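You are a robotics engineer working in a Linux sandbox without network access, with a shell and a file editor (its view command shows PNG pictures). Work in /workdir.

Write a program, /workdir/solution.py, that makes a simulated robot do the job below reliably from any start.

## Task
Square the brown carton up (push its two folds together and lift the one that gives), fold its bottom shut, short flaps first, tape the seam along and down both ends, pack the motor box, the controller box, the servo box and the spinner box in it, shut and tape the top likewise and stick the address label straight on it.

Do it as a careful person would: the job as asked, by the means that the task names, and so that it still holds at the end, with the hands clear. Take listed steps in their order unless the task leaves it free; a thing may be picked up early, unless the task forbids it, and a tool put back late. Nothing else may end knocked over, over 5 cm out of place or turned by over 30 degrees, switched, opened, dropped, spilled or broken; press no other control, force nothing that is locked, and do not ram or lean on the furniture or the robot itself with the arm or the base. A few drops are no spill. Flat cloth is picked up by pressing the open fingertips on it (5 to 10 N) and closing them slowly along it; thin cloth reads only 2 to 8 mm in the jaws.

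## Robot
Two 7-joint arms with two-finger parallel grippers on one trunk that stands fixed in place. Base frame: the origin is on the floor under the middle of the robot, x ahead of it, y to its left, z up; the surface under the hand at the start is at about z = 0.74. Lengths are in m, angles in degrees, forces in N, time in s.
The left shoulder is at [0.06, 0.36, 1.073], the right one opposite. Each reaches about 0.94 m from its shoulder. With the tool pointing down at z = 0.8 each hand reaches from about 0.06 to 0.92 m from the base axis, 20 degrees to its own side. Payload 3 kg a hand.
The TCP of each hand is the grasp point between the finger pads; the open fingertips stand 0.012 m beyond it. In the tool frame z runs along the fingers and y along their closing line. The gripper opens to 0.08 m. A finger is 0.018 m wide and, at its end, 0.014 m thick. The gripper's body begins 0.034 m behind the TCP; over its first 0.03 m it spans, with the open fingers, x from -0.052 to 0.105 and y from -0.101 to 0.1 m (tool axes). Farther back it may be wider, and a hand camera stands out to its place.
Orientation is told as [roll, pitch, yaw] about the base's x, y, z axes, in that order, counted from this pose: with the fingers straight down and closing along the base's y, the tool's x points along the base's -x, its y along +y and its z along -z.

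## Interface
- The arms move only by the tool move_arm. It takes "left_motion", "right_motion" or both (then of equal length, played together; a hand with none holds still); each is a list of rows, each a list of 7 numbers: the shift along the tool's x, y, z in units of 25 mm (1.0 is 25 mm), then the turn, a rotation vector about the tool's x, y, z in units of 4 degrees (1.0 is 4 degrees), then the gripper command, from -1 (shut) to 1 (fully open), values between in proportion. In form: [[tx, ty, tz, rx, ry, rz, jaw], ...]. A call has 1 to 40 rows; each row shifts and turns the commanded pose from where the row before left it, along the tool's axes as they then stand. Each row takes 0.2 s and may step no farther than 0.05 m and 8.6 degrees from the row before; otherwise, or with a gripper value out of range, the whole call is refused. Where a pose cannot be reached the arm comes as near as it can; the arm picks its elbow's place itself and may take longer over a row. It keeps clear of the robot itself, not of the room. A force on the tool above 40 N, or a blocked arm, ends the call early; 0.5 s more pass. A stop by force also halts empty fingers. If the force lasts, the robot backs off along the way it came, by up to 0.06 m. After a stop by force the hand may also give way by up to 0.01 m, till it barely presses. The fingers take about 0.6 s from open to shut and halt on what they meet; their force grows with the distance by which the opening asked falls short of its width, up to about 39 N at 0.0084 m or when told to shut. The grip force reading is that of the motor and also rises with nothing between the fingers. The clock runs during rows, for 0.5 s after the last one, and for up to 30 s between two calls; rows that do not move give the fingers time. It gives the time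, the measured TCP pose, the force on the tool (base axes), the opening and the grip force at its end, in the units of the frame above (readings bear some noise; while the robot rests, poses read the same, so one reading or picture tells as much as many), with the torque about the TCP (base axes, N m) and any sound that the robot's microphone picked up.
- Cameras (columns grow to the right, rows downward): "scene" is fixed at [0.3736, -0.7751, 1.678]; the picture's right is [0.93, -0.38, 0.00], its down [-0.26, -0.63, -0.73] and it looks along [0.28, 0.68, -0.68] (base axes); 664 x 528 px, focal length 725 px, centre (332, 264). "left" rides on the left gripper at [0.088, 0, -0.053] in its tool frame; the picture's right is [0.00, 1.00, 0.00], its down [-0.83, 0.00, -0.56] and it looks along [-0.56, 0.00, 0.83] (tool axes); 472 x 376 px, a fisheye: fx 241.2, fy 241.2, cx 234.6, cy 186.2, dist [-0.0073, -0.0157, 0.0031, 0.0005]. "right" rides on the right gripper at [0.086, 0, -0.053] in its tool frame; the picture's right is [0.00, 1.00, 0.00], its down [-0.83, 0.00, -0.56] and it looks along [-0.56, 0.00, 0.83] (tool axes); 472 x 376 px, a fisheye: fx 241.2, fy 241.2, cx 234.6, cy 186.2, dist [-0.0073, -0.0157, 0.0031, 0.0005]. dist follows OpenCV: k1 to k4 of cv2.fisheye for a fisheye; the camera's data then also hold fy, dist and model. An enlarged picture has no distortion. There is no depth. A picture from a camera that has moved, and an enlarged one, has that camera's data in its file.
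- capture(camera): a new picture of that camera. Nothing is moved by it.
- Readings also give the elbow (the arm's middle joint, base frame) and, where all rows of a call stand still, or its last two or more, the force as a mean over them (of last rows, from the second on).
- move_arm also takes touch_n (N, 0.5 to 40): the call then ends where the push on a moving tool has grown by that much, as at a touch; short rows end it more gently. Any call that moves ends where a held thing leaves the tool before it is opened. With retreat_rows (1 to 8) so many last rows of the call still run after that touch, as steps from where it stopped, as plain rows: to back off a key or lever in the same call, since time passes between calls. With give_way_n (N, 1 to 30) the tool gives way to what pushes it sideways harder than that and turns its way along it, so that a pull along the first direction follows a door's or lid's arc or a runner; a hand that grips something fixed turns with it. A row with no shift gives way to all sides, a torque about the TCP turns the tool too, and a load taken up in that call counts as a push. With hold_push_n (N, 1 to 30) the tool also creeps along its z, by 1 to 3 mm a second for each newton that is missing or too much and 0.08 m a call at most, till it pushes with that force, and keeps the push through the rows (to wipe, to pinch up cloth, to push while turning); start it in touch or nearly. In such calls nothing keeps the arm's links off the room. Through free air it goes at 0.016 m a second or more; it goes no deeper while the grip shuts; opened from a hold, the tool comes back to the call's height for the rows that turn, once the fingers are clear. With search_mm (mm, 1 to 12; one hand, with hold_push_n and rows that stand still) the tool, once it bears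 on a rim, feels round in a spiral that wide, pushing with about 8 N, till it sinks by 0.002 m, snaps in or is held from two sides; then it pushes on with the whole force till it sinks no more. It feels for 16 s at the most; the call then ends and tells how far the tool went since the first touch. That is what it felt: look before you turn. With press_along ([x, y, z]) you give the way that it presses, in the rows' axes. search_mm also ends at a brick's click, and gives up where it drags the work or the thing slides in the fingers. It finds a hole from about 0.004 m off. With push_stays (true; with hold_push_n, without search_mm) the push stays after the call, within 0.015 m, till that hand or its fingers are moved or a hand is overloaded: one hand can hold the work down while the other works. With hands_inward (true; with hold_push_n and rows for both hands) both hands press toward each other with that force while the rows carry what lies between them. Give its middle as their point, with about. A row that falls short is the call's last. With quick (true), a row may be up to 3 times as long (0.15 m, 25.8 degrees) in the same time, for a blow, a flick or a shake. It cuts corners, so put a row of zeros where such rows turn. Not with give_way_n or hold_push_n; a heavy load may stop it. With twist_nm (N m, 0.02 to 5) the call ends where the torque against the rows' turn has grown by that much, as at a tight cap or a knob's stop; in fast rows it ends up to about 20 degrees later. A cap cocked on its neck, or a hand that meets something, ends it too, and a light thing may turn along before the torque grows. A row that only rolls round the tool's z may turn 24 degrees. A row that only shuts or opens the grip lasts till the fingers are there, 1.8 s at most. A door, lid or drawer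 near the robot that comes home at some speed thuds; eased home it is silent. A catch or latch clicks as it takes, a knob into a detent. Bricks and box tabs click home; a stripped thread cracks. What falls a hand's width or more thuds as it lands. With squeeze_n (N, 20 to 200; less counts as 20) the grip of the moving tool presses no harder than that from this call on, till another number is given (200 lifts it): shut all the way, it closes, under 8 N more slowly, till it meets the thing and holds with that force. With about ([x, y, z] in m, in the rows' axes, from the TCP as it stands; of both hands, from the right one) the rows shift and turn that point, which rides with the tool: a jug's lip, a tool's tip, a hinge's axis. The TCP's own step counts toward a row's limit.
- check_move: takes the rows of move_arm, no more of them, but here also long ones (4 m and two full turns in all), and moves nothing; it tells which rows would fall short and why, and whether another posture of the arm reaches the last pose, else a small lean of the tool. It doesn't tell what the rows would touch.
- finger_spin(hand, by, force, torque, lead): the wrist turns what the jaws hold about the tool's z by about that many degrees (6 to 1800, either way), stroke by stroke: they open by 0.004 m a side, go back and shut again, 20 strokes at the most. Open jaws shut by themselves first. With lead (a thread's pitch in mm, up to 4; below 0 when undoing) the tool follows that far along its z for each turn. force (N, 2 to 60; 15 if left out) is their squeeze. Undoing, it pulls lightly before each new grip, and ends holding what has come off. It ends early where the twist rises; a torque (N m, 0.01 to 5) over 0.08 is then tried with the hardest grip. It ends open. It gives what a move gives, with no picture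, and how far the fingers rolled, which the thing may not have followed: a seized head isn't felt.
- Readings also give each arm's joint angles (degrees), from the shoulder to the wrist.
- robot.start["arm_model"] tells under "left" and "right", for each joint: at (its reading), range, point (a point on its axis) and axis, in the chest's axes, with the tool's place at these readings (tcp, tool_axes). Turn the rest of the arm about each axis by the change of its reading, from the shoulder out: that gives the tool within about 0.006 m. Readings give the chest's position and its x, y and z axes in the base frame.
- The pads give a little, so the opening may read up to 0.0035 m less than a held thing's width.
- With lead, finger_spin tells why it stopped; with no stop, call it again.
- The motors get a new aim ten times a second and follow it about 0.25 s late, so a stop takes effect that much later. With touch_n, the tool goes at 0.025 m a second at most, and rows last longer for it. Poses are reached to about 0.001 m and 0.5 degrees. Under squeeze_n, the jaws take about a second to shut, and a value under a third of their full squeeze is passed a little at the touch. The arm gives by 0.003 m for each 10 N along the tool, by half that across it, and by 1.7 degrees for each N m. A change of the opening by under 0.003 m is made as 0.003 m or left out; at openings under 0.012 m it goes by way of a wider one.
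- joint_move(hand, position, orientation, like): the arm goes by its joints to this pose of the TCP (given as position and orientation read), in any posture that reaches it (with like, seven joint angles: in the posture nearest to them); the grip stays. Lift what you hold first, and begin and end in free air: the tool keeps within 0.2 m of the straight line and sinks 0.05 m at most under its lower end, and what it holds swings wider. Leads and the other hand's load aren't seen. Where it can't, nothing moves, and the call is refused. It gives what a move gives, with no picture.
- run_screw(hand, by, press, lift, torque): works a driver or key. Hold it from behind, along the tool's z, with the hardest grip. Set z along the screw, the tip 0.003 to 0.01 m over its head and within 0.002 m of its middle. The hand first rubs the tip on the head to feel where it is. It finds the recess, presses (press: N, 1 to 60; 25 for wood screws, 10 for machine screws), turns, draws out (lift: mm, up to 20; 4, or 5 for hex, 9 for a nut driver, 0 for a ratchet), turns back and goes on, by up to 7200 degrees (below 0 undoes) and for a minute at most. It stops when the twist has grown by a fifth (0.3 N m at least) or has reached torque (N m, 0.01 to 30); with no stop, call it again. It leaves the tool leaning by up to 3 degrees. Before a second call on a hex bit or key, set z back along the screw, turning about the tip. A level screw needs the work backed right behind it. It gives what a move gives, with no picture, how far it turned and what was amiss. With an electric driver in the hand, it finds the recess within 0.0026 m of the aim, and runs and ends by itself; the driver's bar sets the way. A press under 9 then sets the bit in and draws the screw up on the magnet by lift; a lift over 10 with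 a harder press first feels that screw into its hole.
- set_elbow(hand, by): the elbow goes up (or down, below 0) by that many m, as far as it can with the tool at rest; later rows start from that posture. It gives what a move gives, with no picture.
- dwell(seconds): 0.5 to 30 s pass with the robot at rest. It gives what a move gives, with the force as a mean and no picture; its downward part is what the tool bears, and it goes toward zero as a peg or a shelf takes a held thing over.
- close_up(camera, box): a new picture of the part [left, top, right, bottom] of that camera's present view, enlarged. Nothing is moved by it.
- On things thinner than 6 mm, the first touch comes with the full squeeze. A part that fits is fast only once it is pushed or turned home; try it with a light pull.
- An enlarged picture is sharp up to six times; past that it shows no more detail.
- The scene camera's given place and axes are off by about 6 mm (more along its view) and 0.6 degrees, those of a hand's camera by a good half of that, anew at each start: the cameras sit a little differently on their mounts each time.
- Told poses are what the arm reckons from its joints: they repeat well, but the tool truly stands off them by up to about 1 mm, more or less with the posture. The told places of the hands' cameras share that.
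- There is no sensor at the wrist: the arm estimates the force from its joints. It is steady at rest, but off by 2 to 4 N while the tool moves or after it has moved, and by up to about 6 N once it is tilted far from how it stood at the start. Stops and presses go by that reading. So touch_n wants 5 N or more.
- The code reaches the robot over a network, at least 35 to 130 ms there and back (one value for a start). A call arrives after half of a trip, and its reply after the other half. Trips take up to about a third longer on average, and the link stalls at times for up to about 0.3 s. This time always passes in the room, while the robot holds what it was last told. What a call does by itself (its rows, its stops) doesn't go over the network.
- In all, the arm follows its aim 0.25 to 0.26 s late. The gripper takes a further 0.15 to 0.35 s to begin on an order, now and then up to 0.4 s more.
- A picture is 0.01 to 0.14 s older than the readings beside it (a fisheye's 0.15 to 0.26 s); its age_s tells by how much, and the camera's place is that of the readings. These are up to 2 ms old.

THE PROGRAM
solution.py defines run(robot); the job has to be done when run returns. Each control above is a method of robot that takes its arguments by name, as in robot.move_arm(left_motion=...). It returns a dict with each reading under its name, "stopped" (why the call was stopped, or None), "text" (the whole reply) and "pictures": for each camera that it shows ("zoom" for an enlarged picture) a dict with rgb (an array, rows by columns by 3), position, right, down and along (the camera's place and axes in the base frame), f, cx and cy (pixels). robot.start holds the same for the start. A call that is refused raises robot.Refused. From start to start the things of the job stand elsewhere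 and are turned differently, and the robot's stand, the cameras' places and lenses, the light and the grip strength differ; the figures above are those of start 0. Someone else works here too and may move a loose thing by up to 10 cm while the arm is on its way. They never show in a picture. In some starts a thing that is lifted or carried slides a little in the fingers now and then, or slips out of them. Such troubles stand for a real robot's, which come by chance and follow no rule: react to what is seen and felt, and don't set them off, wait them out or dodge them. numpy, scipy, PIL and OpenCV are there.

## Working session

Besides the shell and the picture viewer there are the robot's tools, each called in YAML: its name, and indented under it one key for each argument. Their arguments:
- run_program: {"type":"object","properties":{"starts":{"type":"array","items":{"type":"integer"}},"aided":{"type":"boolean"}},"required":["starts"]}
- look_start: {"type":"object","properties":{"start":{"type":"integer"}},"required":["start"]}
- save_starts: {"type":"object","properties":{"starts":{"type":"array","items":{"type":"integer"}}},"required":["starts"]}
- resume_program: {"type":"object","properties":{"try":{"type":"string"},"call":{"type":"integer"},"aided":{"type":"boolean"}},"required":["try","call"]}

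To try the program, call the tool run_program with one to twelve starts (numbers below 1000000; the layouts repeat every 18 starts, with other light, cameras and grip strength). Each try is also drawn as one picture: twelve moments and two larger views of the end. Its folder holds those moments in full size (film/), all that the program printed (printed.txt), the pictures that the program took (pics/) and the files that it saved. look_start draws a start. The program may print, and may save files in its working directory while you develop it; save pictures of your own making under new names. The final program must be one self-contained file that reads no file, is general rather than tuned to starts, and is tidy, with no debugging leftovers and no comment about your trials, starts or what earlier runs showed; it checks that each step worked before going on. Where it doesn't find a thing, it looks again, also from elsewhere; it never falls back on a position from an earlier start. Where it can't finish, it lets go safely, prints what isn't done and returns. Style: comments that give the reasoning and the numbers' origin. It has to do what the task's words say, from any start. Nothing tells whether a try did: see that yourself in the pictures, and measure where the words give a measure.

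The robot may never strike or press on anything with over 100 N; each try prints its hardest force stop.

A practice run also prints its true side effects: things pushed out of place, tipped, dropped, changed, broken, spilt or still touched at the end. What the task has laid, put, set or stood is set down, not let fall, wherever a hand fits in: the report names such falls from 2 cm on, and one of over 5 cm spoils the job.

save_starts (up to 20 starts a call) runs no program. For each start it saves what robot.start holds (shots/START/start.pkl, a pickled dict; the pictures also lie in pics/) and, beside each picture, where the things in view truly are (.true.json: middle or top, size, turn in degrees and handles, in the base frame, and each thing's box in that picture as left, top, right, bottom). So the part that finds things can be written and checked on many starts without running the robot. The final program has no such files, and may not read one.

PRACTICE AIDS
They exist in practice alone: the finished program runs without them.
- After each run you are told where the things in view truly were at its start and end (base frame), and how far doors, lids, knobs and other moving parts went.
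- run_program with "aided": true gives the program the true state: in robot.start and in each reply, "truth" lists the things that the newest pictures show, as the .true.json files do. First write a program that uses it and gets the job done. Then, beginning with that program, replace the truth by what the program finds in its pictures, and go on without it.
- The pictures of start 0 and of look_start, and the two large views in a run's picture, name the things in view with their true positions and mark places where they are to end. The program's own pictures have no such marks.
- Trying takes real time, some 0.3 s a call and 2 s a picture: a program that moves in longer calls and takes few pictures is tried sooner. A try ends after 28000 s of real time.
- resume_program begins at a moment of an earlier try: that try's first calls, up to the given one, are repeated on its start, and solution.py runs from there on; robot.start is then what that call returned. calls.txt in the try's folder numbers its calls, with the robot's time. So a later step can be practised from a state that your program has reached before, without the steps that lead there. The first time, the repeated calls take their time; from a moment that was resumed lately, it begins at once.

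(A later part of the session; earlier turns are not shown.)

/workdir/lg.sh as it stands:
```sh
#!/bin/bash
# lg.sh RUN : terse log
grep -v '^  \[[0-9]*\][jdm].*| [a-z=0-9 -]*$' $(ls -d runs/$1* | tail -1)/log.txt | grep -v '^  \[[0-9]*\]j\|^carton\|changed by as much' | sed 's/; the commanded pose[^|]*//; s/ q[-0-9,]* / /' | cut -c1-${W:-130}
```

```bash
cd /workdir && ls runs/105_start54 | head -30; ./lg.sh 105_start54 | cut -c1-200 | awk '/== 4/,0' | head -150
```

```text
calls.txt
film
film.png
known.pkl
known0.pkl
log.txt
pics
printed.txt
shots.pkl
solution.py
state_00.b64
state_01.b64
state_02.b64
state_03.b64
state_04.b64
state_05.b64
state_06.b64
== 4 turn it to the gun (after call 218, t=313.1, real 159)
spot servo box 0.98 [  0.786   0.176 335.624] err 1.7,-0.9,-0.4
Trouble: what the hand slides has jammed.
spot servo box 0.99 [  0.757   0.202 335.409] err 0.3,-0.4,0.4
[256]m L 769,195,781 F-2,0,3 w34 STOP stopped in row 3 (left hand): the force on the tool passed its limit at 40 N (the readings a
Trouble: stopped in row 3 (left hand): the force on the tool passed its limit at 40 N (the readings are from after the stop)
  [270]m L 531,-65,972 F0,0,1 w3  | C=380,-39,864,y-99,t90
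  [271]m L 613,78,973 F-1,-2,2 w3  | lw=87 C=602,-75,865,y-2,t90
  [272]m L 613,79,972 F-0,-1,1 w50  | C=602,-75,864,y-2,t90
== 5 fold the bottom's long flaps (after call 280, t=399.0, real 204)
  [289]m L 607,46,926 F3,2,9 w69 R 610,-38,927 F-4,-2,11 w70  | kb=91 kt=1 fb=91 lw=89 rb=100 C=604,-72,864,y-3,t90
  [291]m L 616,155,1078 F-2,0,-1 w70 R 600,-149,1077 F2,2,-1 w70  | kb=54 kt=0 fb=54 ft=1 C=604,-73,864,y-3,t90
== 6 tape the bottom (after call 301, t=447.5, real 224)
spot gun 0.97 [ 0.655 -0.377 -1.597] err -0.2,1.1,-0.6
  [313]m R 582,-400,985 F1,0,-6 w22  |  gun@r(-37,17,8)
grasp 20.5
[326]m R 784,-3,1126 F1,-0,1 w0 STOP stopped in row 6 (right hand): the held thing left the tool| kb=86 fb=86 C=603,-73,864,y-3,t9
Trouble: stopped in row 6 (right hand): the held thing left the tool
spot gun 0.46 [  0.994  -0.029 182.291] err 153.2,27.2,-18.7
spot gun 0.78 [  1.059  -0.176 162.918] err 218.2,-120.1,-38.1
spot gun 0.00  
spot gun 0.57 [  1.039  -0.189 344.472] err 197.9,-132.8,143.5
spot gun 0.00  
spot gun 0.70 [  1.069  -0.151 171.421] err 228.0,-95.0,-29.6
Trouble: the gun is not to be found.
spot gun 0.49 [  0.828  -0.06  239.541] err -12.8,-3.8,38.5
spot gun 0.76 [  1.06   -0.177 163.25 ] err 219.5,-121.3,-37.8
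spot gun 0.00  
spot gun 0.57 [  1.038  -0.187 343.877] err 197.3,-131.3,142.9
spot gun 0.00  
spot gun 0.70 [  1.07   -0.152 170.087] err 228.9,-95.7,-30.9
Trouble: the gun is not to be found.
spot gun 0.46 [  0.834  -0.05  239.906] err -6.5,6.3,38.9
spot gun 0.77 [  1.059  -0.176 163.104] err 218.1,-119.6,-37.9
spot gun 0.00  
spot gun 0.56 [  1.033   0.075 195.553] err 192.3,130.6,-5.4
spot gun 0.48 [  0.813   0.087 285.909] err -27.7,143.1,84.9
spot gun 0.72 [  1.068  -0.152 169.202] err 227.3,-95.7,-31.8
Trouble: the gun is not to be found.
spot gun 0.46 [  0.835  -0.049 238.996] err -5.8,6.7,38.0
spot gun 0.77 [  1.05   -0.168 351.158] err 208.8,-111.5,150.2
Trouble: the right camera cannot be brought to look at [ 1.11 -0.18  0.77].
spot gun 0.00  
spot gun 0.75 [  1.051  -0.166 349.986] err 210.6,-110.2,149.0
Trouble: the right camera cannot be brought to look at [ 1.11 -0.18  0.77].
spot gun 0.00  
spot gun 0.76 [  1.05   -0.167 350.328] err 208.8,-110.4,149.3
Trouble: the right camera cannot be brought to look at [ 1.11 -0.18  0.77].
spot gun 0.00  
spot gun 0.76 [  1.052  -0.169 350.356] err 211.5,-112.5,149.4
Trouble: the right camera cannot be brought to look at [ 1.11 -0.18  0.77].
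spot gun 0.00  
spot gun 0.75 [  1.053  -0.169 350.122] err 211.8,-112.4,149.1
Trouble: the right camera cannot be brought to look at [ 1.11 -0.18  0.77].
spot gun 0.00  
spot gun 0.75 [  1.052  -0.168 350.396] err 211.0,-112.1,149.4
Trouble: the right camera cannot be brought to look at [ 1.11 -0.18  0.77].
FAILED Trouble('10 attempts have failed') 
END 673 899.3 real 425
```

View /workdir/runs/105_start54/film.png

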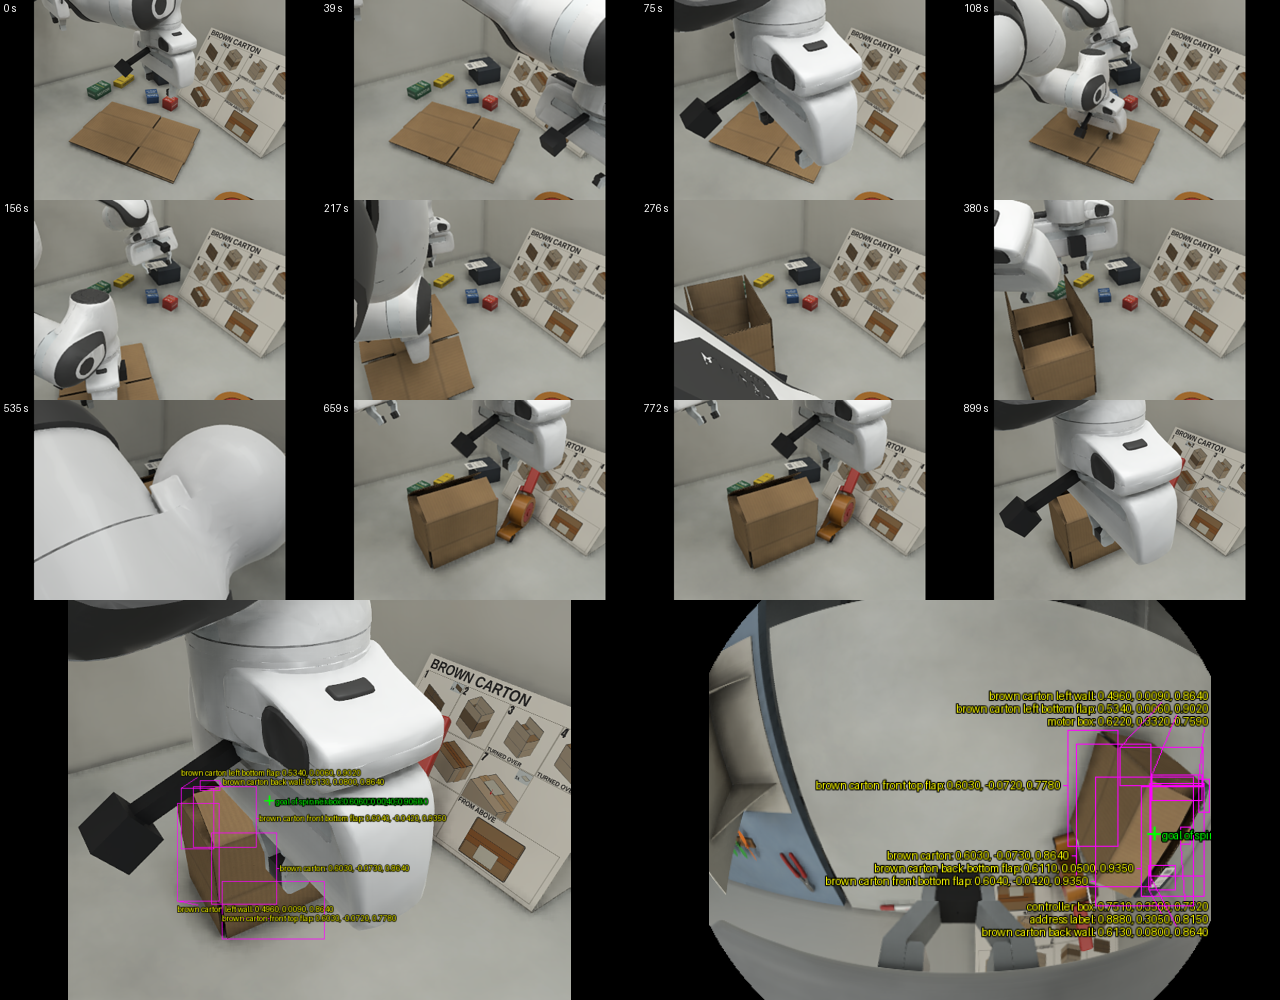

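```bash
cd /workdir && grep -n "^\[3[12][0-9]\]\|^  \[3[12][0-9]\]" runs/105_start54/log.txt | cut -c1-220 | head -30; echo; grep -n "^ *\[2[2-6][0-9]\]" runs/105_start54/log.txt | cut -c1-190 | head -50
```

```text
307:  [311]m R 582,-400,766 F1,1,2 w50  | 
308:  [312]m R 581,-400,766 F-1,0,5 w22  | 
309:  [313]m R 582,-400,985 F1,0,-6 w22  |  gun@r(-37,17,8)
311:  [314]j L 521,111,1101 F-3,2,0 w70 q25,-14,3,136,7,39,-13  | 
312:  [315]j L 532,64,1077 F-0,1,0 w70 q29,-7,4,132,-9,36,20  | 
313:  [316]j L 534,7,1050 F1,1,1 w70 q29,1,9,127,-26,34,55  | 
314:  [317]j R 791,-326,1118 F1,1,-8 w22 q51,25,-54,103,36,27,-7  | 
315:  [318]j R 884,-326,1386 F0,-0,-7 w22 q14,26,-15,67,28,20,20  | 
316:  [319]j R 691,-533,1753 F1,0,-6 w22 q-26,27,27,31,16,11,50  | 
317:  [320]j R 787,-2,1194 F1,0,-4 w22 q-16,48,54,69,38,52,90  | 
318:  [321]m L 534,8,1050 F1,-2,1 w80 R 788,-4,1194 F1,1,-4 w22  | 
319:  [322]m L 534,8,990 F-0,-0,2 w80  | 
320:  [323]m L 534,8,943 F-2,-1,6 w44  | kb=75 kt=1 fb=74 lb=99
321:  [324]d  | 
322:  [325]m L 534,8,929 F2,-0,9 w44  | kb=88 fb=88
323:[326]m R 784,-3,1126 F1,-0,1 w0 q-19,51,56,75,40,47,82 STOP stopped in row 6 (right hand): the held thing left the tool; the commanded pose is now the measured one heard: thud | kb=86 fb=86 C=603,-73,864,y-3,t90
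325:  [327]d  | 
326:  [328]m L 533,8,985 F-0,1,-1 w44  | kb=54 fb=54
327:  [329]j L 540,68,1037 F0,-1,2 w44 q25,-3,8,134,-16,31,26  | 

219:  [220]j L 766,117,901 F1,-2,-0 w80 q23,47,-0,74,-22,61,-55  | 
220:  [221]d  | 
222:  [223]j L 796,171,872 F-1,0,2 w80 q14,52,-0,69,-0,60,-10  | 
223:  [224]m L 796,172,872 F-1,-1,0 w34  | 
224:  [225]d  | 
225:  [227]m L 796,172,803 F0,1,2 w34  | 
226:  [228]m L 796,172,785 F-2,1,2 w34  | 
227:  [229]m L 796,172,783 F-0,0,2 w34  | 
228:  [230]m L 796,172,782 F0,1,2 w34  | 
229:  [231]m L 796,172,781 F-1,1,4 w34  | 
230:  [232]m L 796,172,781 F-2,1,6 w34  | 
231:[233]m L 767,198,782 F0,1,4 w34 q13,54,0,80,-0,46,-12 STOP stopped in row 19 (left hand): the force on the tool changed by as much as was asked; the commanded pose now lies on the row's 
233:  [234]d  | 
234:  [235]m L 768,199,980 F-2,-2,1 w34  | 
235:  [236]j L 560,78,1136 F-0,2,0 w34 q15,-4,11,118,15,55,-24  | 
236:  [237]j L 350,93,1124 F0,1,1 w34 q22,-45,18,157,30,45,-35  | 
237:  [238]d  | 
238:  [240]j R 350,-199,1124 F2,0,-0 w80 q-13,-64,28,160,50,69,-65  | 
239:  [241]d  | 
241:  [243]j L 563,44,1106 F-0,-0,0 w34 q20,1,11,115,4,53,-45  | 
242:  [244]j L 767,117,902 F-2,-0,1 w34 q24,47,-1,74,-22,61,-55  | 
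243:  [245]d  | 
245:  [247]j L 760,201,873 F-1,-1,1 w34 q13,43,-1,85,0,52,-12  | 
246:  [248]m L 759,201,871 F-0,-1,1 w34  | 
247:  [249]d  | 
248:  [251]m L 759,200,802 F0,0,1 w34  | 
249:  [252]m L 758,200,784 F0,0,1 w34  | 
250:  [253]m L 759,201,782 F0,1,1 w34  | 
251:  [254]m L 759,200,781 F-0,2,4 w34  | 
252:  [255]m L 759,200,781 F-2,2,6 w34  | 
253:[256]m L 769,195,781 F-2,0,3 w34 q13,54,-0,79,0,47,-12 STOP stopped in row 3 (left hand): the force on the tool passed its limit at 40 N (the readings are from after the stop); the comma
255:  [257]d  | 
256:  [258]m L 768,195,979 F0,1,-0 w34  | 
257:  [259]j L 561,76,1136 F1,3,1 w34 q15,-4,11,117,15,55,-24  | 
258:  [260]j L 350,94,1125 F0,0,0 w34 q23,-45,17,157,28,44,-34  | 
259:  [261]d  | 
260:  [263]j R 350,-199,1124 F1,-1,1 w80 q-23,-70,34,160,56,77,-70  | 
261:  [264]d  | 
263:  [266]j L 429,0,1138 F-1,1,2 w34 q31,-15,10,128,14,55,-45  | 
264:  [267]j L 531,-66,1062 F-1,-0,3 w34 q40,15,2,100,-1,65,-57  | 
265:  [268]m L 531,-65,1063 F-1,-1,3 w50  | 
266:  [269]m L 531,-65,973 F-0,0,1 w50  | 
```

```bash
cd /workdir && cat src/6_job.py | sed -n 1,330p
```

```text
# ======================================================================================
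# The job
# ======================================================================================

# Where the flat carton can be squared and stood up, and where it can then be taped: there the
# right arm reaches past the far end, and still has room at the near end. The first is the best.
SQUARING_SITES = [vec(*site) for site in product(
    (0.44, 0.42, 0.46, 0.48, 0.5), (-0.15, -0.13, -0.17, -0.11, -0.19, -0.09, -0.21, -0.07, -0.05, -0.03),
    (-90, -84, -96))]
TAPING_SITES = [vec(x, y, yaw) for x in (0.61, 0.6, 0.62, 0.59) for y, yaw in (
    (0.0, -2), (-0.01, -3), (0.01, -1), (-0.02, -5), (0.02, 0), (-0.03, -6), (0.03, 1), (-0.04, -8))]
ATTEMPTS = 10
ROOM = 0.012   # kept between a working hand and other things
# Nothing is slid over the table's near edge toward the robot's base.
NEAR_EDGE = upright_block(-0.33, 0, 0, (1, 2, 0.2))


# A thing in a hand: its name, its width between the jaws, and where it is to be put back: its
# place there and the hand's pose.
Held = namedtuple('Held', 'name width place grip')


def footprint(half_x, half_y, heights):
    """Points (as spheres of radius 0) that fill a rectangle, at each of the heights."""
    xs, ys = (np.linspace(-half, half, int(2 * half / 0.03) + 2) for half in (half_x, half_y))
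    return vec(*product(xs, ys, heights, [0]))


STANDING_OUTLINE = footprint(OUTER_LONG, OUTER_WIDE, [TABLE + 0.01, TABLE + 0.07])


def spheres_at(place, spheres):
    return carried(spheres, Pose(vec(*place[:2], 0), turn(Z, place[2])))


def circling(way):
    """The poses after the first of a way over the table, with small circles added where it turns.

    Two fingertips can turn a thing only while it slides, by about 25 degrees per circle of 8 mm."""
    poses = [pose for a, b in zip(way, way[1:]) for pose in between(a, b, steps_between(a, b, 0.04, 2.5))]
    turned = np.cumsum([np.linalg.norm(turn_between(a.R, b.R)) for a, b in zip(way[:1] + poses, poses)])
    if turned[-1] < 2:
        return poses
    # One circle per 18 degrees leaves a margin; the first and last half circles are spirals.
    phases = turned / turned[-1] * 360 * np.ceil(turned[-1] / 18)
    circled = []
    for a, b, first, last in zip(way[:1] + poses, poses, [0, *phases], phases):
        count = int((last - first) / 60) + 1
        for pose, phase in zip(between(a, b, count), np.linspace(first, last, count + 1)[1:]):
            radius = 0.008 * min(1, phase / 180, (phases[-1] - phase) / 180)
            circled.append(shifted(pose, radius * vec(cos(phase), sin(phase), 0)))
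    return circled


def both(stroke, *arguments):
    return {hand: stroke(hand, *arguments) for hand in SIDE}


def opened_on(site):
    """The carton as it lies after being squared at a site: it springs back by a few degrees."""
    return Carton(vec(*placed(middle_of_opened(5), site)[:2], site[2]), None, 5, (0, 0), (0, 0))


def middle_of_opened(shear):
    """Where the lying carton's middle is, about the middle that it had when flat."""
    return (HINGE - OUTER_LONG + OUTER_WIDE * sin(shear) - 0.002) * X


def roll_strokes(roll, carton):
    """Both hands' strokes for a roll, part by part. A lying carton is held by its short walls."""
    place = carton.place + vec(0, 0, 90 if carton.rim is None else 0)
    parts = zip(*[roll_stroke(hand, roll) for hand in SIDE])
    return [{hand: at(place, poses) for hand, poses in zip(SIDE, part)} for part in parts]


def joined(parts):
    return {hand: [pose for part in parts for pose in part[hand]] for hand in SIDE}


class Job:
    """The steps of the job. Each begins by looking, so that it can be tried again."""

    def __init__(self, robot):
        self.arms = Arms(robot)
        self.eyes = Eyes(self.arms)
        self.carton = None                 # the opened carton as last measured
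        self.meant = None                  # and as the present step is to leave it
        self.reserved = np.empty((0, 4))   # spheres that the work at the chosen sites sweeps
        self.site = None                   # where the carton is taped and packed,
        self.planned = []                  # and its blocks there
        self.held = {}                     # hand -> what it holds
        self.homes = {}                    # where things lay when they were first picked up
        self.label_side = None             # which way round the hand holds the label, if it does
        self.label = None                  # the label's place on the carton, once it is there
        self.tried = 0                     # how often the present step has failed

    # ---- looking round ----

    def survey(self):
        arms, eyes = self.arms, self.eyes
        pictures = eyes.sweep()
        eyes.find_wall(pictures[2])
        eyes.find_leaflet(pictures[1:])
        for name in ('flat', 'gun', 'label', *BOXES):
            match, place = eyes.spot(name, pictures)
            if match > 0.5:
                eyes.enter(name, place)
        eyes.forget('unseen high')
        for hand, names in (('right', ['gun']), ('left', ['label', *BOXES])):
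            arms.park(OTHER[hand])
            eyes.calibrate(hand, eyes.locate('flat', hand))
            for name in names:
                eyes.locate(name, hand)
        eyes.forget('unseen')

    # ---- making room ----

    def boxes_in_way(self, spheres):
        return [name for name in BOXES
                if clearance([self.arms.room[name]], spheres[:, :3], spheres[:, 3]) < ROOM]

    def choose_site(self, sites, needs, workable):
        """Reserve the roomiest of the sites that the arms can work at.

        needs holds the spheres that the work sweeps, about the origin. Only boxes may lie there."""
        def gap(site):
            return self.arms.gap(spheres_at(site, needs), ('table', 'carton', *BOXES))

        def worth(site):
            return (min(gap(site), 2 * ROOM) - ROOM / 2 * len(self.boxes_in_way(spheres_at(site, needs)))
                    - 0.03 * np.linalg.norm((site - sites[0]) * vec(2, 1, 0.004)))
        for site in sorted(sites, key=worth, reverse=True)[:40]:
            # Where nothing roomier will do, the 25 mm by which spheres and blocks overstate are used up.
            if gap(site) > -0.025 and workable(site) > 0.25:
                self.reserved = spheres_at(site, needs)
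                return site
        raise Trouble('there is no room to work on the carton')

    def plan_slide(self, spheres, start, goals, name):
        """The shortest of some random ways over the table to any goal: a list of places, or None."""
        blocks = self.arms.blocks(('table', name)) + [NEAR_EDGE]
        random, ways = self.arms.random, []
        for attempt in range(600):
            goal = goals[random.integers(len(goals))].copy()
            goal[2] = start[2] + wrap(goal[2] - start[2])
            stops = start + (goal - start) * np.sort(random.uniform(0, 1, (2, 3)), 0)
            stops[:, :2] += random.normal(0, min(attempt * 0.002, 0.07), (2, 2))
            corners = [start, *(stops if attempt else []), goal]
            way = np.vstack([np.linspace(a, b, int(np.abs((b - a) / (0.015, 0.015, 4)).max()) + 2)[1:]
                             for a, b in zip(corners, corners[1:])])
            centres = np.array([placed(spheres[:, :3], place) for place in [start, *way]])
            gaps = clearance(blocks, centres, spheres[:, 3])
            travel = np.r_[0, np.linalg.norm(np.diff(centres, axis=0), axis=-1).mean(1).cumsum()]
            # Near a tight start or goal it is enough to draw away steadily.
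            needed = np.minimum(gaps[0] + 0.1 * travel, max(gaps[-1], 0) + 0.1 * (travel[-1] - travel))
            if (gaps > needed.clip(max=ROOM) - 0.002).all():
                ways.append((travel[-1], way))
            if len(ways) == 12 or (ways and len(goals) == 1 and attempt == 0):
                break
        return min(ways, key=lambda found: found[0])[1] if ways else None

    def reach_for_slide(self, name, outline, start, goals, grips):
        """Bring the handiest of the grips (hand, pose on the thing) over it, ready to slide it."""
        arms, options = self.arms, []
        for hand, grip in grips:
            stroke = at(start, [backed(grip, 0.09), grip])
            if arms.gap(arms.swept(hand, between(*stroke, 4)), ('table', name)) < ROOM / 2:
                continue
            way = self.plan_slide(np.vstack([outline, arms.swept(hand, [grip])]), start, goals, name)
            if way is not None:
                stroke += [at(place, [grip])[0] for place in way]
                options.append((arms.choose(hand, stroke, [name], alone=True)[0], hand, stroke, way[-1]))
                if options[-1][0] > 0.6 - 0.04 * len(options):
                    break
        if not options:
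            raise Hemmed(f'there is no free way to slide the {name}')
        _, hand, stroke, goal = highest(options)
        if arms.choose(hand, stroke, [name])[0] < 0.5:
            arms.park(OTHER[hand])
        arms.begin(hand, stroke, [name])
        return hand, stroke, goal

    def drag(self, hand, stroke, force, **options):
        """Press the fingertips on a thing and take it along."""
        arms = self.arms
        arms.go(hand, backed(stroke[1], 0.02))
        arms.go(hand, raised(stroke[1], 0.003), step=0.006)
        arms.press(hand, -Z, force, 0.02)
        depth = arms.aim[hand].p[2] - stroke[1].p[2]
        if arms.go(hand, *[raised(pose, depth) for pose in stroke[2:]], swing=4, **options):
            raise Trouble('what the hand slides has jammed')
        arms.go(hand, backed(stroke[-1], 0.09))

    def picks(self, name, place, ignore=()):
        """The ways to pick a box up as its slot requires: (gap to other things, stroke) for each."""
        slot, (width, length, height) = SLOTS[name], self.eyes.sizes[name]
        grip = box_pose(slot, TABLE, height, min((length if slot.lengthwise else width) + 0.02, OPEN))
        others = self.arms.blocks(('table', name, *ignore)) + self.planned
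        picks = []
        for quarter in range(4):
            if width == length or quarter % 2 == slot.lengthwise:
                stroke = at(place + vec(0, 0, 90 * quarter), [raised(grip, 0.08), grip, raised(grip, 0.15)])
                spheres = self.arms.swept('left', between(*stroke[1:], 5) + stroke[1:2])
                picks.append((clearance(others, spheres[:, :3], spheres[:, 3]), stroke))
        return picks

    def best_pick(self, name, place, ignore=()):
        """The handiest of those strokes, or None if the arm can make none of them."""
        merit, stroke = highest(
            (min(self.arms.choose('left', stroke, [name], alone=True)[0], gap / ROOM), stroke)
            for gap, stroke in self.picks(name, place, ignore))
        return stroke if merit > 0.2 else None

    def move_aside(self, name):
        """Slide a box to a spot on the left hand's side that is free and where it can be picked up."""
        arms, eyes = self.arms, self.eyes
        start = eyes.locate(name, 'left')
        width, length, height = eyes.sizes[name]
        outline = footprint(width / 2, length / 2, [TABLE + height / 2])

        def worth(spot):
            spheres = spheres_at(spot, outline)
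            to_work = sphere_gap(spheres[:, :3], spheres[:, 3], self.reserved[:, :3], self.reserved[:, 3])
            room = min(arms.gap(spheres, ('table', name)) - 0.015, to_work,
                       max(gap for gap, _ in self.picks(name, spot)) + 0.02)
            return min(room, 0.035) - 0.05 * np.linalg.norm(spot - start)
        spots = [vec(x, y, start[2]) for x, y in product(np.arange(0.37, 0.78, 0.025),
                                                         np.arange(0.12, 0.46, 0.025))]
        spots = sorted(spots, key=worth, reverse=True)[:6]
        # Pressed in the middle of its top, a box would tip rather than slide.
        behind = 0.018 * turn(Z, -start[2]) @ unit((start - spots[0]) * vec(1, 1, 0))
        top = (TABLE + height) * Z
        # Spread along the box the fingers also keep it from turning; shut, they fit in any way round.
        grips = [fingertips(top + behind * X, turn(Z, yaw) @ DOWN, length - 0.028) for yaw in (0, 180)]
        grips += [fingertips(top + behind + HALF_FINGER * sin(lean) * Z,
                             turn(Z, yaw - start[2]) @ turn(Y, -lean) @ DOWN, 0.0)
                  for lean in (0, 20, 35, 50) for yaw in (-90, 90, 0, -45, 45, -135, 135)]
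        hand, stroke, goal = self.reach_for_slide(name, outline, start, spots,
                                                  [('left', grip) for grip in grips])
        if not eyes.unmoved(hand, cuboid(arms.room[name]), BOXES[name].colour, 0.005):
            raise Trouble(f'the {name} has been moved')
        self.drag(hand, stroke, 6, step=0.005, touch_n=15)
        eyes.enter(name, goal)
        eyes.locate(name, hand)

    def topple(self, name):
        """Tip a box that has landed on a narrow face over its lower edge, toward the freer side."""
        arms, eyes = self.arms, self.eyes
        width, length, height = eyes.sizes[name]
        edge, options = vec(width / 2, 0, TABLE), []
        landing = footprint(height / 2, length / 2, [TABLE + width / 2]) + vec((width + height) / 2, 0, 0, 0)
        for way, yaw, lean in product((0, 180), (0, 180), (0, -20)):
            place = eyes.places[name] + vec(0, 0, way)
            grip = fingertips((TABLE + height + HALF_FINGER * sin(-lean)) * Z,
                              turn(Y, lean) @ turn(Z, yaw) @ DOWN, 0.02)
            # 10 degrees past its balance it falls by itself.
            arc = [Pose(edge + turn(Y, angle) @ (grip.p - edge), turn(Y, angle) @ grip.R, grip.jaw)
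                   for angle in np.linspace(0, heading(vec(height, width)) + 10, 5)]
            stroke = at(place, [backed(grip, 0.09), *arc])
            gap = min(arms.gap(spheres_at(place, landing), ('table', name)),
                      arms.gap(arms.swept('left', stroke[:2]), ('table', name)),
                      arms.gap(arms.swept('left', stroke[2:]), (name,)))
            options.append((min(arms.choose('left', stroke, [name])[0], gap / ROOM), stroke, place))
        merit, stroke, place = highest(options)
        if merit < 0.1:
            return self.move_aside(name)
        arms.begin('left', stroke, [name])
        self.drag('left', stroke, 11, step=0.005)
        eyes.enter(name, vec(*spheres_at(place, landing).mean(0)[:2], place[2]))

    # ---- squaring the carton up ----

    def bring_flat(self):
        """Slide the flat carton to where both hands can work on it. Returns its place there."""
        arms, eyes = self.arms, self.eyes
        place = eyes.locate('flat', 'right')
        outline = footprint(*FLAT_HALF, [TABLE + 0.006])
        rolling = joined(roll_strokes(STAND_UP, opened_on(vec(0, 0, 0))))
        needs = np.vstack([outline, arms.swept('left', [stop_pose(STOP_LEAN, -0.01), stop_pose(32, -0.01)]),
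                           arms.swept('right', [fold_pose(2, -0.015), fold_pose(20, 0)]),
                           *[arms.swept(hand, rolling[hand][::3]) for hand in SIDE]])
        site = self.choose_site(SQUARING_SITES, needs, lambda site: arms.choose_both(
            joined(roll_strokes(STAND_UP, opened_on(site))), ('carton', *BOXES))[0])
        for name in self.boxes_in_way(self.reserved):
            self.move_aside(name)
        grips = [(hand, fingertips((TABLE + 0.0115) * Z, turn(Z, yaw) @ DOWN, OPEN))
                 for hand in ('right', 'left') for yaw in (90, -90)]
        for _ in range(6):
            if np.linalg.norm(place[:2] - site[:2]) < 0.01 and abs(wrap(place[2] - site[2])) < 3:
                return place
            hand, stroke, goal = self.reach_for_slide('carton', outline, place, [site], grips)
            if eyes.unmoved(hand, placed(FLAT, place), 'card', 0.008):
                self.drag(hand, stroke[:2] + circling(stroke[1:]), 9, step=0.02)
                eyes.enter('flat', goal)
            place = eyes.locate('flat', hand)
        raise Trouble('the flat carton does not follow the hand')

    def square_up(self):
        # An attempt that was cut short may have opened it after all.
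        if not (self.meant and self.lies_open()):
            self.raise_fold(self.bring_flat(), FLAT_ANGLE)
            if not self.lies_open():
                raise Trouble('the carton has not stayed open')

    def lies_open(self):
        with suppress(Trouble):
            if self.look_at_carton().shear < 65:
                return True
        self.carton = self.meant = None
        return False

    def raise_fold(self, place, start):
        """Push the two folds together and lift the one that gives, from the angle start on."""
        arms = self.arms

        def hands(angle, push):
            # As the wall rises, the stop has to lean out of its way.
            return {'left': at(place, [stop_pose(np.clip(angle - 40, STOP_LEAN, 32), push)]),
                    'right': at(place, [fold_pose(angle, push, HOOKS[self.tried % len(HOOKS)])])}

        def squeeze():
            return (arms.force('right') - arms.force('left')) @ turn(Z, place[2]) @ X / 2
        near = hands(start, -0.012)
        over, close = ({hand: [raised(near[hand][0], height)] for hand in SIDE} for height in (0.11, 0.012))
        angles = [start] + [angle for angle in (30, 45, 60, 70, 83) if angle > start]
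        # The stop leaves away from its shoulder too; nearer to that, the elbow swings far out.
        gone = at(place, [shifted(stop_pose(0, -0.14), vec(0, 0.11, 0.2))])
        arms.begin_both(joined([over, near, *[hands(angle, 0) for angle in angles],
                                {**hands(83, 0), 'left': gone}]), ['carton'])
        if start == FLAT_ANGLE and not self.eyes.unmoved('right', placed(FLAT, place), 'card', 0.004):
```

```bash
cd /workdir && cat src/6_job.py | sed -n 330,760p
```

```text
        if start == FLAT_ANGLE and not self.eyes.unmoved('right', placed(FLAT, place), 'card', 0.004):
            raise Trouble('the flat carton has been moved')
        self.meant = opened_on(place)
        arms.move(close)
        arms.move(near, step=0.004)
        light = 0.007   # the push that keeps the fingers on the folds once the walls have parted
        if start == FLAT_ANGLE:
            # The folds give at 12 to 25 N; the robot stops at 40 N. Each mm of push adds some 2.5 N.
            push = 0.01
            arms.move(hands(start, push), step=0.003)
            while squeeze() < 27 and push < 0.025:
                push += min((30 - squeeze()) / 2500, 0.005)
                arms.move(hands(start, push), step=0.003)
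            # Easing off by 8 mm halves the squeeze, unless the carton is being lifted still flat.
            full, light = squeeze(), push - 0.008
            rising = [hands(angle, np.interp(angle, (6, 24), (push, light))) for angle in (5, 8, 15, 20, 26)]
            arms.move(joined(rising), step=0.01, swing=3)
            print('squeeze', squeeze(), full, push)  # DEV
            if squeeze() > 0.68 * full:
                arms.move(joined([*rising[::-1], hands(start, push), near]), step=0.006)
                self.meant = None
                raise Trouble('the folds do not give')
            angles = angles[1:]
        arms.move(joined([hands(angle, light) for angle in angles]), step=0.01, swing=3)
        # Should the outer fingertip have slid off the fold, the inner one is set on the top.
        arms.press('right', -Z, 16 - arms.force('right')[2], 0.02)
        stop, ready = arms.aim['left'], arms.aim['right']
        away = turn(Z, place[2]) @ -X

        def swung(angle):
            return shifted(ready, SHORT_WALL * ((cos(83) - cos(angle)) * away + (sin(angle) - sin(83)) * Z))
        # The stop gives way at half the pace till the walls lean past upright. From there on the
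        # right hand's weight on the fold holds the carton, where before it would squeeze it away.
        arms.move({'right': [swung(95)], 'left': [shifted(stop, 0.017 * away + 0.002 * Z)]}, step=0.005)
        arms.go('left', shifted(stop, 0.03 * away + 0.03 * Z), shifted(stop, 0.05 * away + 0.08 * Z),
                *gone, step=0.02)
        # The creases spring back by some 50 degrees, so they are bent that far past square.
        arms.go('right', *map(swung, (100, 110, 120, 127)), step=0.01)
        # They go no farther than 135 degrees, so the last few are taken by feel.
        with suppress(Trouble):
            arms.press('right', unit(swung(138).p - swung(127).p), 12, 0.028)
        arms.wait(1)
        arms.go('right', *[raised(swung(angle), 0.004) for angle in (130, 120, 110, 100, 90)],
                shifted(swung(90), -0.03 * away + 0.07 * Z), step=0.012)

    def look_at_carton(self):
        """Measure the carton, be it as the present step means to leave it or as it was before."""
        self.carton = self.eyes.locate_carton(*filter(None, (self.meant, self.carton)))
        self.meant = None
        return self.carton

    def roll_over(self, roll, result):
        """Take the carton between both hands, roll it in the air and set it down again."""
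        arms = self.arms
        parts = come, grip, swing, *rest = roll_strokes(roll, self.carton)
        arms.begin_both(joined(parts), ['carton'])
        self.meant = result
        arms.move(come, step=0.025)
        free = arms.force('left') - arms.force('right')
        try:
            arms.move(grip, step=0.003)
            outward = unit(arms.aim['left'].p - arms.aim['right'].p)
            if (arms.force('left') - arms.force('right') - free) @ outward / 2 < 3.5:
                raise Trouble('the carton is not firm between the hands')
            arms.move(swing, step=0.02, swing=6)
        except Trouble:
            # Stopped halfway, the carton is taken back the way it came rather than let fall.
            done = np.argmin([np.linalg.norm(turn_between(arms.aim['left'].R, pose.R))
                              for pose in swing['left']])
            arms.move({hand: swing[hand][:done][::-1] + grip[hand] + come[hand][::-1] for hand in SIDE},
                      step=0.01, swing=6)
            raise
        for part, step in zip(rest, (0.01, 0.003, 0.02)):
            arms.move(part, step=step)
        self.look_at_carton()

    def stand_up(self):
        # Walls that lean much slip off the fingertips, so the carton is squared once more.
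        if self.carton.rim is None and self.carton.shear > 12:
            place, shear = self.carton.place, self.carton.shear
            self.raise_fold(vec(*placed(-middle_of_opened(shear), place)[:2], place[2]), 90 - shear)
            self.look_at_carton()
        if self.carton.rim is None:
            self.roll_over(STAND_UP, self.carton._replace(rim=RIM_ON_FLAPS))
        if self.carton.rim is None:
            raise Trouble('the carton still lies on its side')

    def turn_over(self):
        # Either way up it has the same outline; the tape tells them apart.
        def tape_is_up():
            return self.eyes.seam_shows(self.carton._replace(rim=RIM_ON_FLAPS))
        upright = {'rim': RIM_ON_BOTTOM, 'short': (0, 0), 'long': (0, 0)}
        if not self.tried or tape_is_up():
            self.roll_over(TURN_OVER, self.carton._replace(shear=-self.carton.shear, **upright))
            if tape_is_up():
                raise Trouble('the carton has not turned over')
        self.carton = self.carton._replace(**upright)
        self.eyes.enter_carton(self.carton)
        self.lead_to_site(0.015, 3)   # taping and turning may have shifted it

    def bring_to_taping_site(self):
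        arms = self.arms
        upright = Carton(vec(0, 0, 0), RIM_ON_BOTTOM, 0, (0, 0), (SPREAD, SPREAD))
        rolling = joined(roll_strokes(TURN_OVER, upright))
        taping = gun_stroke(upright, GUN_READY + GUN_FAR_EDGE + GUN_NEAR_EDGE + GUN_CUT)
        needs = np.vstack([STANDING_OUTLINE, arms.swept('right', taping[::3]),
                           *[carried(gun_load(), pose) for pose in taping[:4]],
                           footprint(OUTER_LONG, OUTER_WIDE + FLAP, [TABLE + 0.01]),
                           *[arms.swept(hand, rolling[hand][::3] + rolling[hand][-3:]
                                        + short_flap_stroke(hand, upright, SHORT_FLAP_IN)
                                        + spread_stroke(hand, upright, SPREAD_IN[-4:])
                                        + long_flap_stroke(hand, upright, FROM_BENEATH)) for hand in SIDE]])
        self.site = self.choose_site(TAPING_SITES, needs, lambda site: arms.choose(
            'right', at(site, taping), ('carton', *BOXES), alone=True)[0])
        # A box that the hand could not get at beside the carton is moved while there is still room.
        self.planned = carton_blocks(upright._replace(place=self.site))
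        for name in BOXES:
            if (name in self.boxes_in_way(self.reserved)
                    or not self.best_pick(name, self.eyes.places[name], ('carton', *BOXES))):
                self.move_aside(name)
        self.planned = []
        self.lead_to_site(0.008, 2)

    def lead(self, goals):
        """Pinch an upright flap and lead the open carton to one of some places."""
        arms, carton = self.arms, self.carton
        reach = FLAP - 0.015
        if carton.long[0] > SPREAD / 2:
            grips = [('left', Pose(vec(0, OUTER_WIDE - reach * sin(carton.long[0]), carton.rim + reach),
                                   DOWN, 0.05))]
        else:
            grips = [(hand, Pose(vec(-OUTER_LONG, 0, carton.rim - SHORT_DROP + reach),
                                 turn(Z, yaw - carton.shear) @ DOWN, 0.05))
                     for hand in SIDE for yaw in (90, -90)]
        hand, stroke, goal = self.reach_for_slide('carton', STANDING_OUTLINE, carton.place, goals, grips)
        arms.go(hand, stroke[1], step=0.02)
        arms.jaws(hand, 0, squeeze_n=200)
        arms.go(hand, *[pose._replace(jaw=0) for pose in stroke[2:]])
        arms.jaws(hand, 0.05)
        arms.nudge(hand, 0.07 * Z)
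        self.carton = carton._replace(place=goal)
        self.look_at_carton()

    def lead_to_site(self, distance, angle):
        """Lead the carton till it is this near to its site."""
        for _ in range(4):
            off = self.carton.place - self.site
            if np.linalg.norm(off[:2]) < distance and abs(wrap(off[2])) < angle:
                return
            self.lead([self.site])
        raise Trouble('the carton does not follow the hand')

    # ---- flaps ----

    def work_flaps(self, stroke, way_in, way_out, hold, **result):
        """Both hands at once, so that their pushes cancel and the light carton stays put."""
        arms = self.arms
        arms.begin_both(both(stroke, self.carton, way_in + way_out), ['carton'])
        self.meant = self.carton._replace(**result)
        arms.move(both(stroke, self.carton, way_in[1:2]), step=0.025)
        arms.move(both(stroke, self.carton, way_in[2:]), step=0.008)
        arms.wait(hold)
        arms.move(both(stroke, self.carton, way_out), step=0.015)
        return self.look_at_carton()

    def fold_short_flaps(self):
        carton = self.work_flaps(short_flap_stroke, SHORT_FLAP_IN, SHORT_FLAP_OUT, 3, shear=0, short=(98, 98))
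        if min(carton.short) < 80:
            raise Trouble('the short flaps do not stay down')

    def fold_long_flaps(self):
        approach = FROM_BENEATH if min(self.carton.long) < -15 else FROM_BESIDE
        # They spring back to 54 degrees, or to 36 if they have been spread before.
        lean = 54 if self.carton.rim == RIM_ON_FLAPS else 36
        carton = self.work_flaps(long_flap_stroke, approach + LONG_FLAP_IN, LONG_FLAP_OUT, 15,
                                 long=(lean, lean))
        if min(carton.long) < 28:
            raise Trouble('the long flaps do not stay leaning in')

    def spread_long_flaps(self):
        carton = self.work_flaps(spread_stroke, SPREAD_IN, SPREAD_OUT, 1, long=(SPREAD, SPREAD))
        if max(carton.long) > -55:
            raise Trouble('the long flaps do not stay spread')

    # ---- taking and putting back ----

    def grip(self, hand, name, stroke, faces, colour, width, squeeze, tolerance):
        """Grip a thing by a stroke (over it, on it, lifted), after a last glance at it."""
        arms = self.arms
        arms.begin(hand, stroke, [name])
        arms.go(hand, raised(stroke[1], 0.04))
        if not self.eyes.unmoved(hand, faces, colour, tolerance):
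            raise Trouble(f'the {name} has been moved')
        arms.go(hand, stroke[1], step=0.008)
        arms.jaws(hand, 0, squeeze_n=squeeze)
        # The pads give by up to 3.5 mm, and the spinner box is 4 mm narrower on its side.
        if not -0.009 < arms.width(hand) - width < 0.005:
            arms.jaws(hand, stroke[1].jaw)
            raise Trouble(f'the {name} is not between the fingers')
        self.held[hand] = Held(name, width, self.eyes.places[name], stroke[1])
        self.homes.setdefault(name, self.eyes.places[name])
        self.eyes.forget(name)

    def lift(self, hand, pose):
        self.arms.go(hand, pose._replace(jaw=0), step=0.02)
        self.check_hold(hand)

    def check_hold(self, hand):
        held = self.held[hand]
        if self.arms.width(hand) < held.width / 2:
            self.released(hand)
            # Till it is found again, it is taken to lie under the hand.
            pose = self.arms.aim[hand]
            below = held.place + vec(*(pose.p - held.grip.p)[:2], 0)
            self.eyes.enter(held.name, below)
            raise Trouble(f'the {held.name} has slipped out of the fingers')

    def released(self, hand):
        del self.held[hand]
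        self.arms.load[hand] = np.empty((0, 4))

    def lower(self, hand, pose):
        """Lower what a hand holds to a pose or till it bears on something. Returns the height left."""
        # At 10 mm a second, the 0.25 s that a stop takes add no more than about 10 N.
        self.arms.go(hand, raised(pose, -0.002)._replace(jaw=0), step=0.002, touch_n=6)
        self.check_hold(hand)
        return self.arms.aim[hand].p[2] - pose.p[2]

    def put_back(self, hand):
        arms, held = self.arms, self.held[hand]
        way = [raised(held.grip, 0.125), held.grip]
        if held.name == 'gun' and (slid := self.eyes.gun_slide()):
            # The less of the handle is left to bear against the hand, the farther the nose may sink.
            droop = np.interp(slid, (0.025, 0.1), (20, 60))
            way = at(held.place, slid_gun_stroke(slid, droop))
            way.insert(0, raised(way[0], 0.04))
            with suppress(Trouble):
                arms.nudge(hand, slid * Z, step=0.012)
            arms.load[hand] = np.vstack([gun_load(slid, share * droop) for share in (0, 0.5, 1)])
        above = [raised(pose, 0.025)._replace(jaw=0) for pose in way]
        arms.begin(hand, above + way[-1:])
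        arms.go(hand, *above[1:], step=0.02)
        self.lower(hand, way[-1])
        arms.jaws(hand, held.grip.jaw)
        self.released(hand)
        self.eyes.enter(held.name, held.place)
        arms.nudge(hand, 0.12 * Z)

    # ---- tape ----

    def lay_gun_down(self, place):
        arms = self.arms
        tipping = at(place, lay_down_stroke())
        arms.begin('right', [raised(tipping[0], 0.08), *tipping, backed(tipping[-1], 0.08)], ['gun'])
        arms.go('right', tipping[0], step=0.015)
        arms.jaws('right', 0, squeeze_n=20)
        arms.go('right', *[pose._replace(jaw=0) for pose in tipping[1:]], swing=5)
        arms.jaws('right', OPEN)
        arms.go('right', backed(tipping[-1], 0.08), step=0.01)
        self.eyes.gun = 'lying'
        self.eyes.enter('gun', vec(*placed(vec(0.121, 0.085, 0), place)[:2], place[2]))

    def flip_gun(self, place):
        arms, options = self.arms, []
        # Its own place is known to be free; 8 cm nearer, the arm also reaches above the nose.
        goal = self.homes.get('gun', place) - 0.08 * X
        for way_round, way_on in product((0, 180), repeat=2):
            up, down = map(at, (place, goal), flip_strokes(way_round))
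            # The hand may take either way round to its new heading.
            halfway = Pose((up[-1].p + down[0].p) / 2,
                           turn(Z, wrap(goal[2] - place[2] + 180) / 2 + way_on) @ up[0].R, 0.0)
            stroke = [raised(up[0], 0.1)._replace(jaw=0.05), *up, halfway, *down]
            options.append((arms.choose('right', stroke, ['gun'])[0], stroke))
        stroke = highest(options)[1]
        arms.begin('right', stroke, ['gun'])
        arms.go('right', stroke[1]._replace(jaw=0.05), step=0.01)
        arms.jaws('right', 0, squeeze_n=20)
        arms.go('right', stroke[2], step=0.012)
        arms.go('right', stroke[3], step=0.005)
        arms.go('right', *stroke[4:], step=0.008, swing=4)
        arms.jaws('right', 0.05)
        arms.go('right', backed(arms.aim['right'], 0.1), step=0.02)
        self.eyes.gun = 'lying'
        self.eyes.enter('gun', goal)

    def take_gun(self):
        arms, eyes = self.arms, self.eyes
        place = eyes.locate('gun', 'right')
        if eyes.gun != 'lying':
            {'standing': self.lay_gun_down, 'flipped': self.flip_gun}[eyes.gun](place)
            place = eyes.locate('gun', 'right')
            if eyes.gun != 'lying':
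                raise Trouble('the gun does not lie right way up')
        stroke = at(place, [raised(GUN_GRIP, 0.1), GUN_GRIP, raised(GUN_GRIP, 0.22)])
        # The glance sees the handle end on, which tells its place along itself to 5 mm only.
        self.grip('right', 'gun', stroke, placed(GUN_RED[:6], place), 'red',
                  width=2 * GUN_PARTS['handle'].half[1], squeeze=200, tolerance=0.009)
        home = self.homes['gun']
        self.held['right'] = self.held['right']._replace(place=home, grip=at(home, [GUN_GRIP])[0])
        arms.load['right'] = gun_load()
        self.lift('right', stroke[2])

    def tape(self):
        if not self.tried or min(self.carton.long) < 80 or self.eyes.untaped(self.carton):
            self.lay_strip()
            if bare := self.eyes.untaped(self.look_at_carton()):
                raise Trouble('there is no tape on ' + ' and '.join(bare))
        self.carton = self.carton._replace(long=(90, 90))

    def tidy_gun(self):
        """If the gun slipped on its way back and lies well off its place, put it there."""
        for _ in range(3):
            off = self.eyes.locate('gun', 'right') - self.homes['gun']
            if self.eyes.gun == 'lying' and np.linalg.norm(off[:2]) < 0.03 and abs(wrap(off[2])) < 15:
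                return
            self.take_gun()
            self.put_back('right')
        raise Trouble('the gun does not stay in its place')

    def lay_strip(self):
        """One strip: up the far wall, along the seam toward the robot, down the near wall."""
        arms, eyes = self.arms, self.eyes
        self.take_gun()
        carton = self.carton
        ahead = turn(Z, carton.place[2]) @ X
        far_end = far_end_way(arms.reading['right_grasp_force'])
        print('grasp', arms.reading['right_grasp_force'])  # DEV
        first = gun_stroke(carton, GUN_READY + far_end + GUN_FAR_EDGE + GUN_TOP[:2])
        second = gun_stroke(carton, GUN_TOP[1:] + GUN_NEAR_EDGE + GUN_CUT + GUN_AWAY)
        holding = ([hold_both_flaps(carton, 0.12)] + [hold_both_flaps(carton, 0)] * (len(first) - 1)
                   + [hold_left_flap(carton, 0)] * len(second))
        arms.begin_both({'left': holding, 'right': first + second}, ['carton'])
        arms.go('left', hold_both_flaps(carton, 0.06))
        arms.go('left', hold_both_flaps(carton, 0.021), hold_both_flaps(carton, 0.01), step=0.006)
        arms.wait(0.5)
        arms.go('left', hold_both_flaps(carton, -0.005), step=0.005)
        self.meant = carton._replace(long=(90, 90))
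        eyes.enter_carton(self.meant)

        def lead(way, slid=0.0, **options):
            arms.go('right', *gun_stroke(carton, way, slid), **options)

        def beyond(way, slid=0.0):
            """How far the hand stands from where the end of a way would put it."""
            return arms.aim['right'].p - gun_stroke(carton, way, slid)[-1].p
        lead(GUN_READY, step=0.02)
        if eyes.gun_slide():
            raise Trouble('the gun has slid in the fingers')
        lead(far_end, step=0.006)
        lead(GUN_FAR_EDGE, step=0.005)
        # The readings drift by a few N on the way, so the top gets three times the push needed.
        free = arms.force('right')
        arms.press('right', -Z, 12, 0.03)
        slid = beyond(GUN_TOP[:1])[2]
        print('slid', slid, free)  # DEV
        lead(GUN_TOP[1:2], slid, step=0.008)
        # The tape now holds the flaps, and the left hand gets out of the gun's way.
        arms.go('left', hold_both_flaps(carton, 0.04), hold_left_flap(carton, 0.05),
                hold_left_flap(carton, 0.015))
        arms.go('left', hold_left_flap(carton, 0), step=0.005)
        arms.press('left', -Z, 22, 0.02)
        arms.rub('right', (GUN_TOP[2][0] - GUN_TOP[1][0]) * ahead, 0.012, -Z, 12, free)
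        lead(GUN_NEAR_EDGE, slid, step=0.02)
        # Much over 6 N would shove the carton, or turn the level gun in a weak grip.
        free = arms.force('right')
        with suppress(Trouble):
            arms.press('right', ahead, 5, 0.016)
        arms.rub('right', -0.03 * Z, 0.004, ahead, 7, free)
        # The cut is made from where the roller has found the wall; 1 mm of that is the gun's give.
        wall = beyond([(NEAR_WALL, -0.043, 12)], slid) @ ahead - 0.001
        print('wall', wall, free)  # DEV
        arms.nudge('right', -0.008 * ahead)
        arms.settle('right')
        for x, up, angle in GUN_CUT:
            lead([(x + wall, up, angle)], slid, step=0.01, swing=3)
            # Should the gun meet the carton before its blade meets the tape, that tears as it leaves.
            if 'snap' in arms.reading['text'] or (free - arms.force('right')) @ ahead > 5:
                break
        lead([(x + wall - 0.015, up, angle)], slid, step=0.005)
        lead(GUN_AWAY, slid, step=0.012)
        arms.go('left', hold_left_flap(carton, 0.1), step=0.02)
        arms.park('left')
        self.put_back('right')

    # ---- packing ----

    def take_box(self, name):
        arms, eyes = self.arms, self.eyes
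        for look in range(4):
            place = eyes.locate(name, 'left')
            dropped, flat = name in self.homes and not look, eyes.sizes[name] == BOXES[name].size
            # Flat on the table a box matches to 0.97 or better; leaning on another, to about 0.9.
            if flat and (eyes.match > 0.94 or not dropped) and (stroke := self.best_pick(name, place)):
                break
            try:
                if dropped:
                    self.bring_back(name, arms.room[name])
                elif flat:
                    self.move_aside(name)
                else:
                    self.topple(name)
            except Hemmed:
                # It has got under a flap or close to a wall, so the carton has to give way.
                away = 0.08 * unit((self.carton.place - place) * vec(1, 1, 0))
                self.lead([self.carton.place + turn(Z, aside) @ away for aside in (0, 30, -30)])
                arms.park('right')
        else:
            raise Trouble(f'the fingers have no room round the {name}')
        body = cuboid(arms.room[name])
        self.grip('left', name, stroke, body, BOXES[name].colour,
                  width=eyes.sizes[name][SLOTS[name].lengthwise], squeeze=25, tolerance=0.004)
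        points = (body[:, ::6].reshape(-1, 3) - stroke[1].p) @ stroke[1].R
        arms.load['left'] = np.column_stack([points, np.full(len(points), 0.005)])
        self.lift('left', stroke[2])

    def bring_back(self, name, body):
        """Take a dropped box from wherever it has come to lie, and set it down where it was at first."""
        arms, home = self.arms, self.homes[name]
        width, _, height = 2 * body.half

        def handiest(middle, yaw, leans):
            options = []
            for way, lean in product((90, -90), leans):
                grip = Pose(middle, turn(Z, yaw + way) @ DOWN @ turn(Y, lean), width + 0.024)
                merit = (arms.choose('left', [grip], ['carton'])[0] - abs(lean) / 200
                         + min(arms.gap(arms.swept('left', [grip]), ['table']), 0) / ROOM)
                options.append((merit, grip, lean))
            return highest(options)[1:]
        self.eyes.forget(name)
        above = max(0.005, height / 2 - 0.018)
        grip, lean = handiest(body.centre + above * Z, heading(body.R[:, 0]), (0, 25, -25))
```

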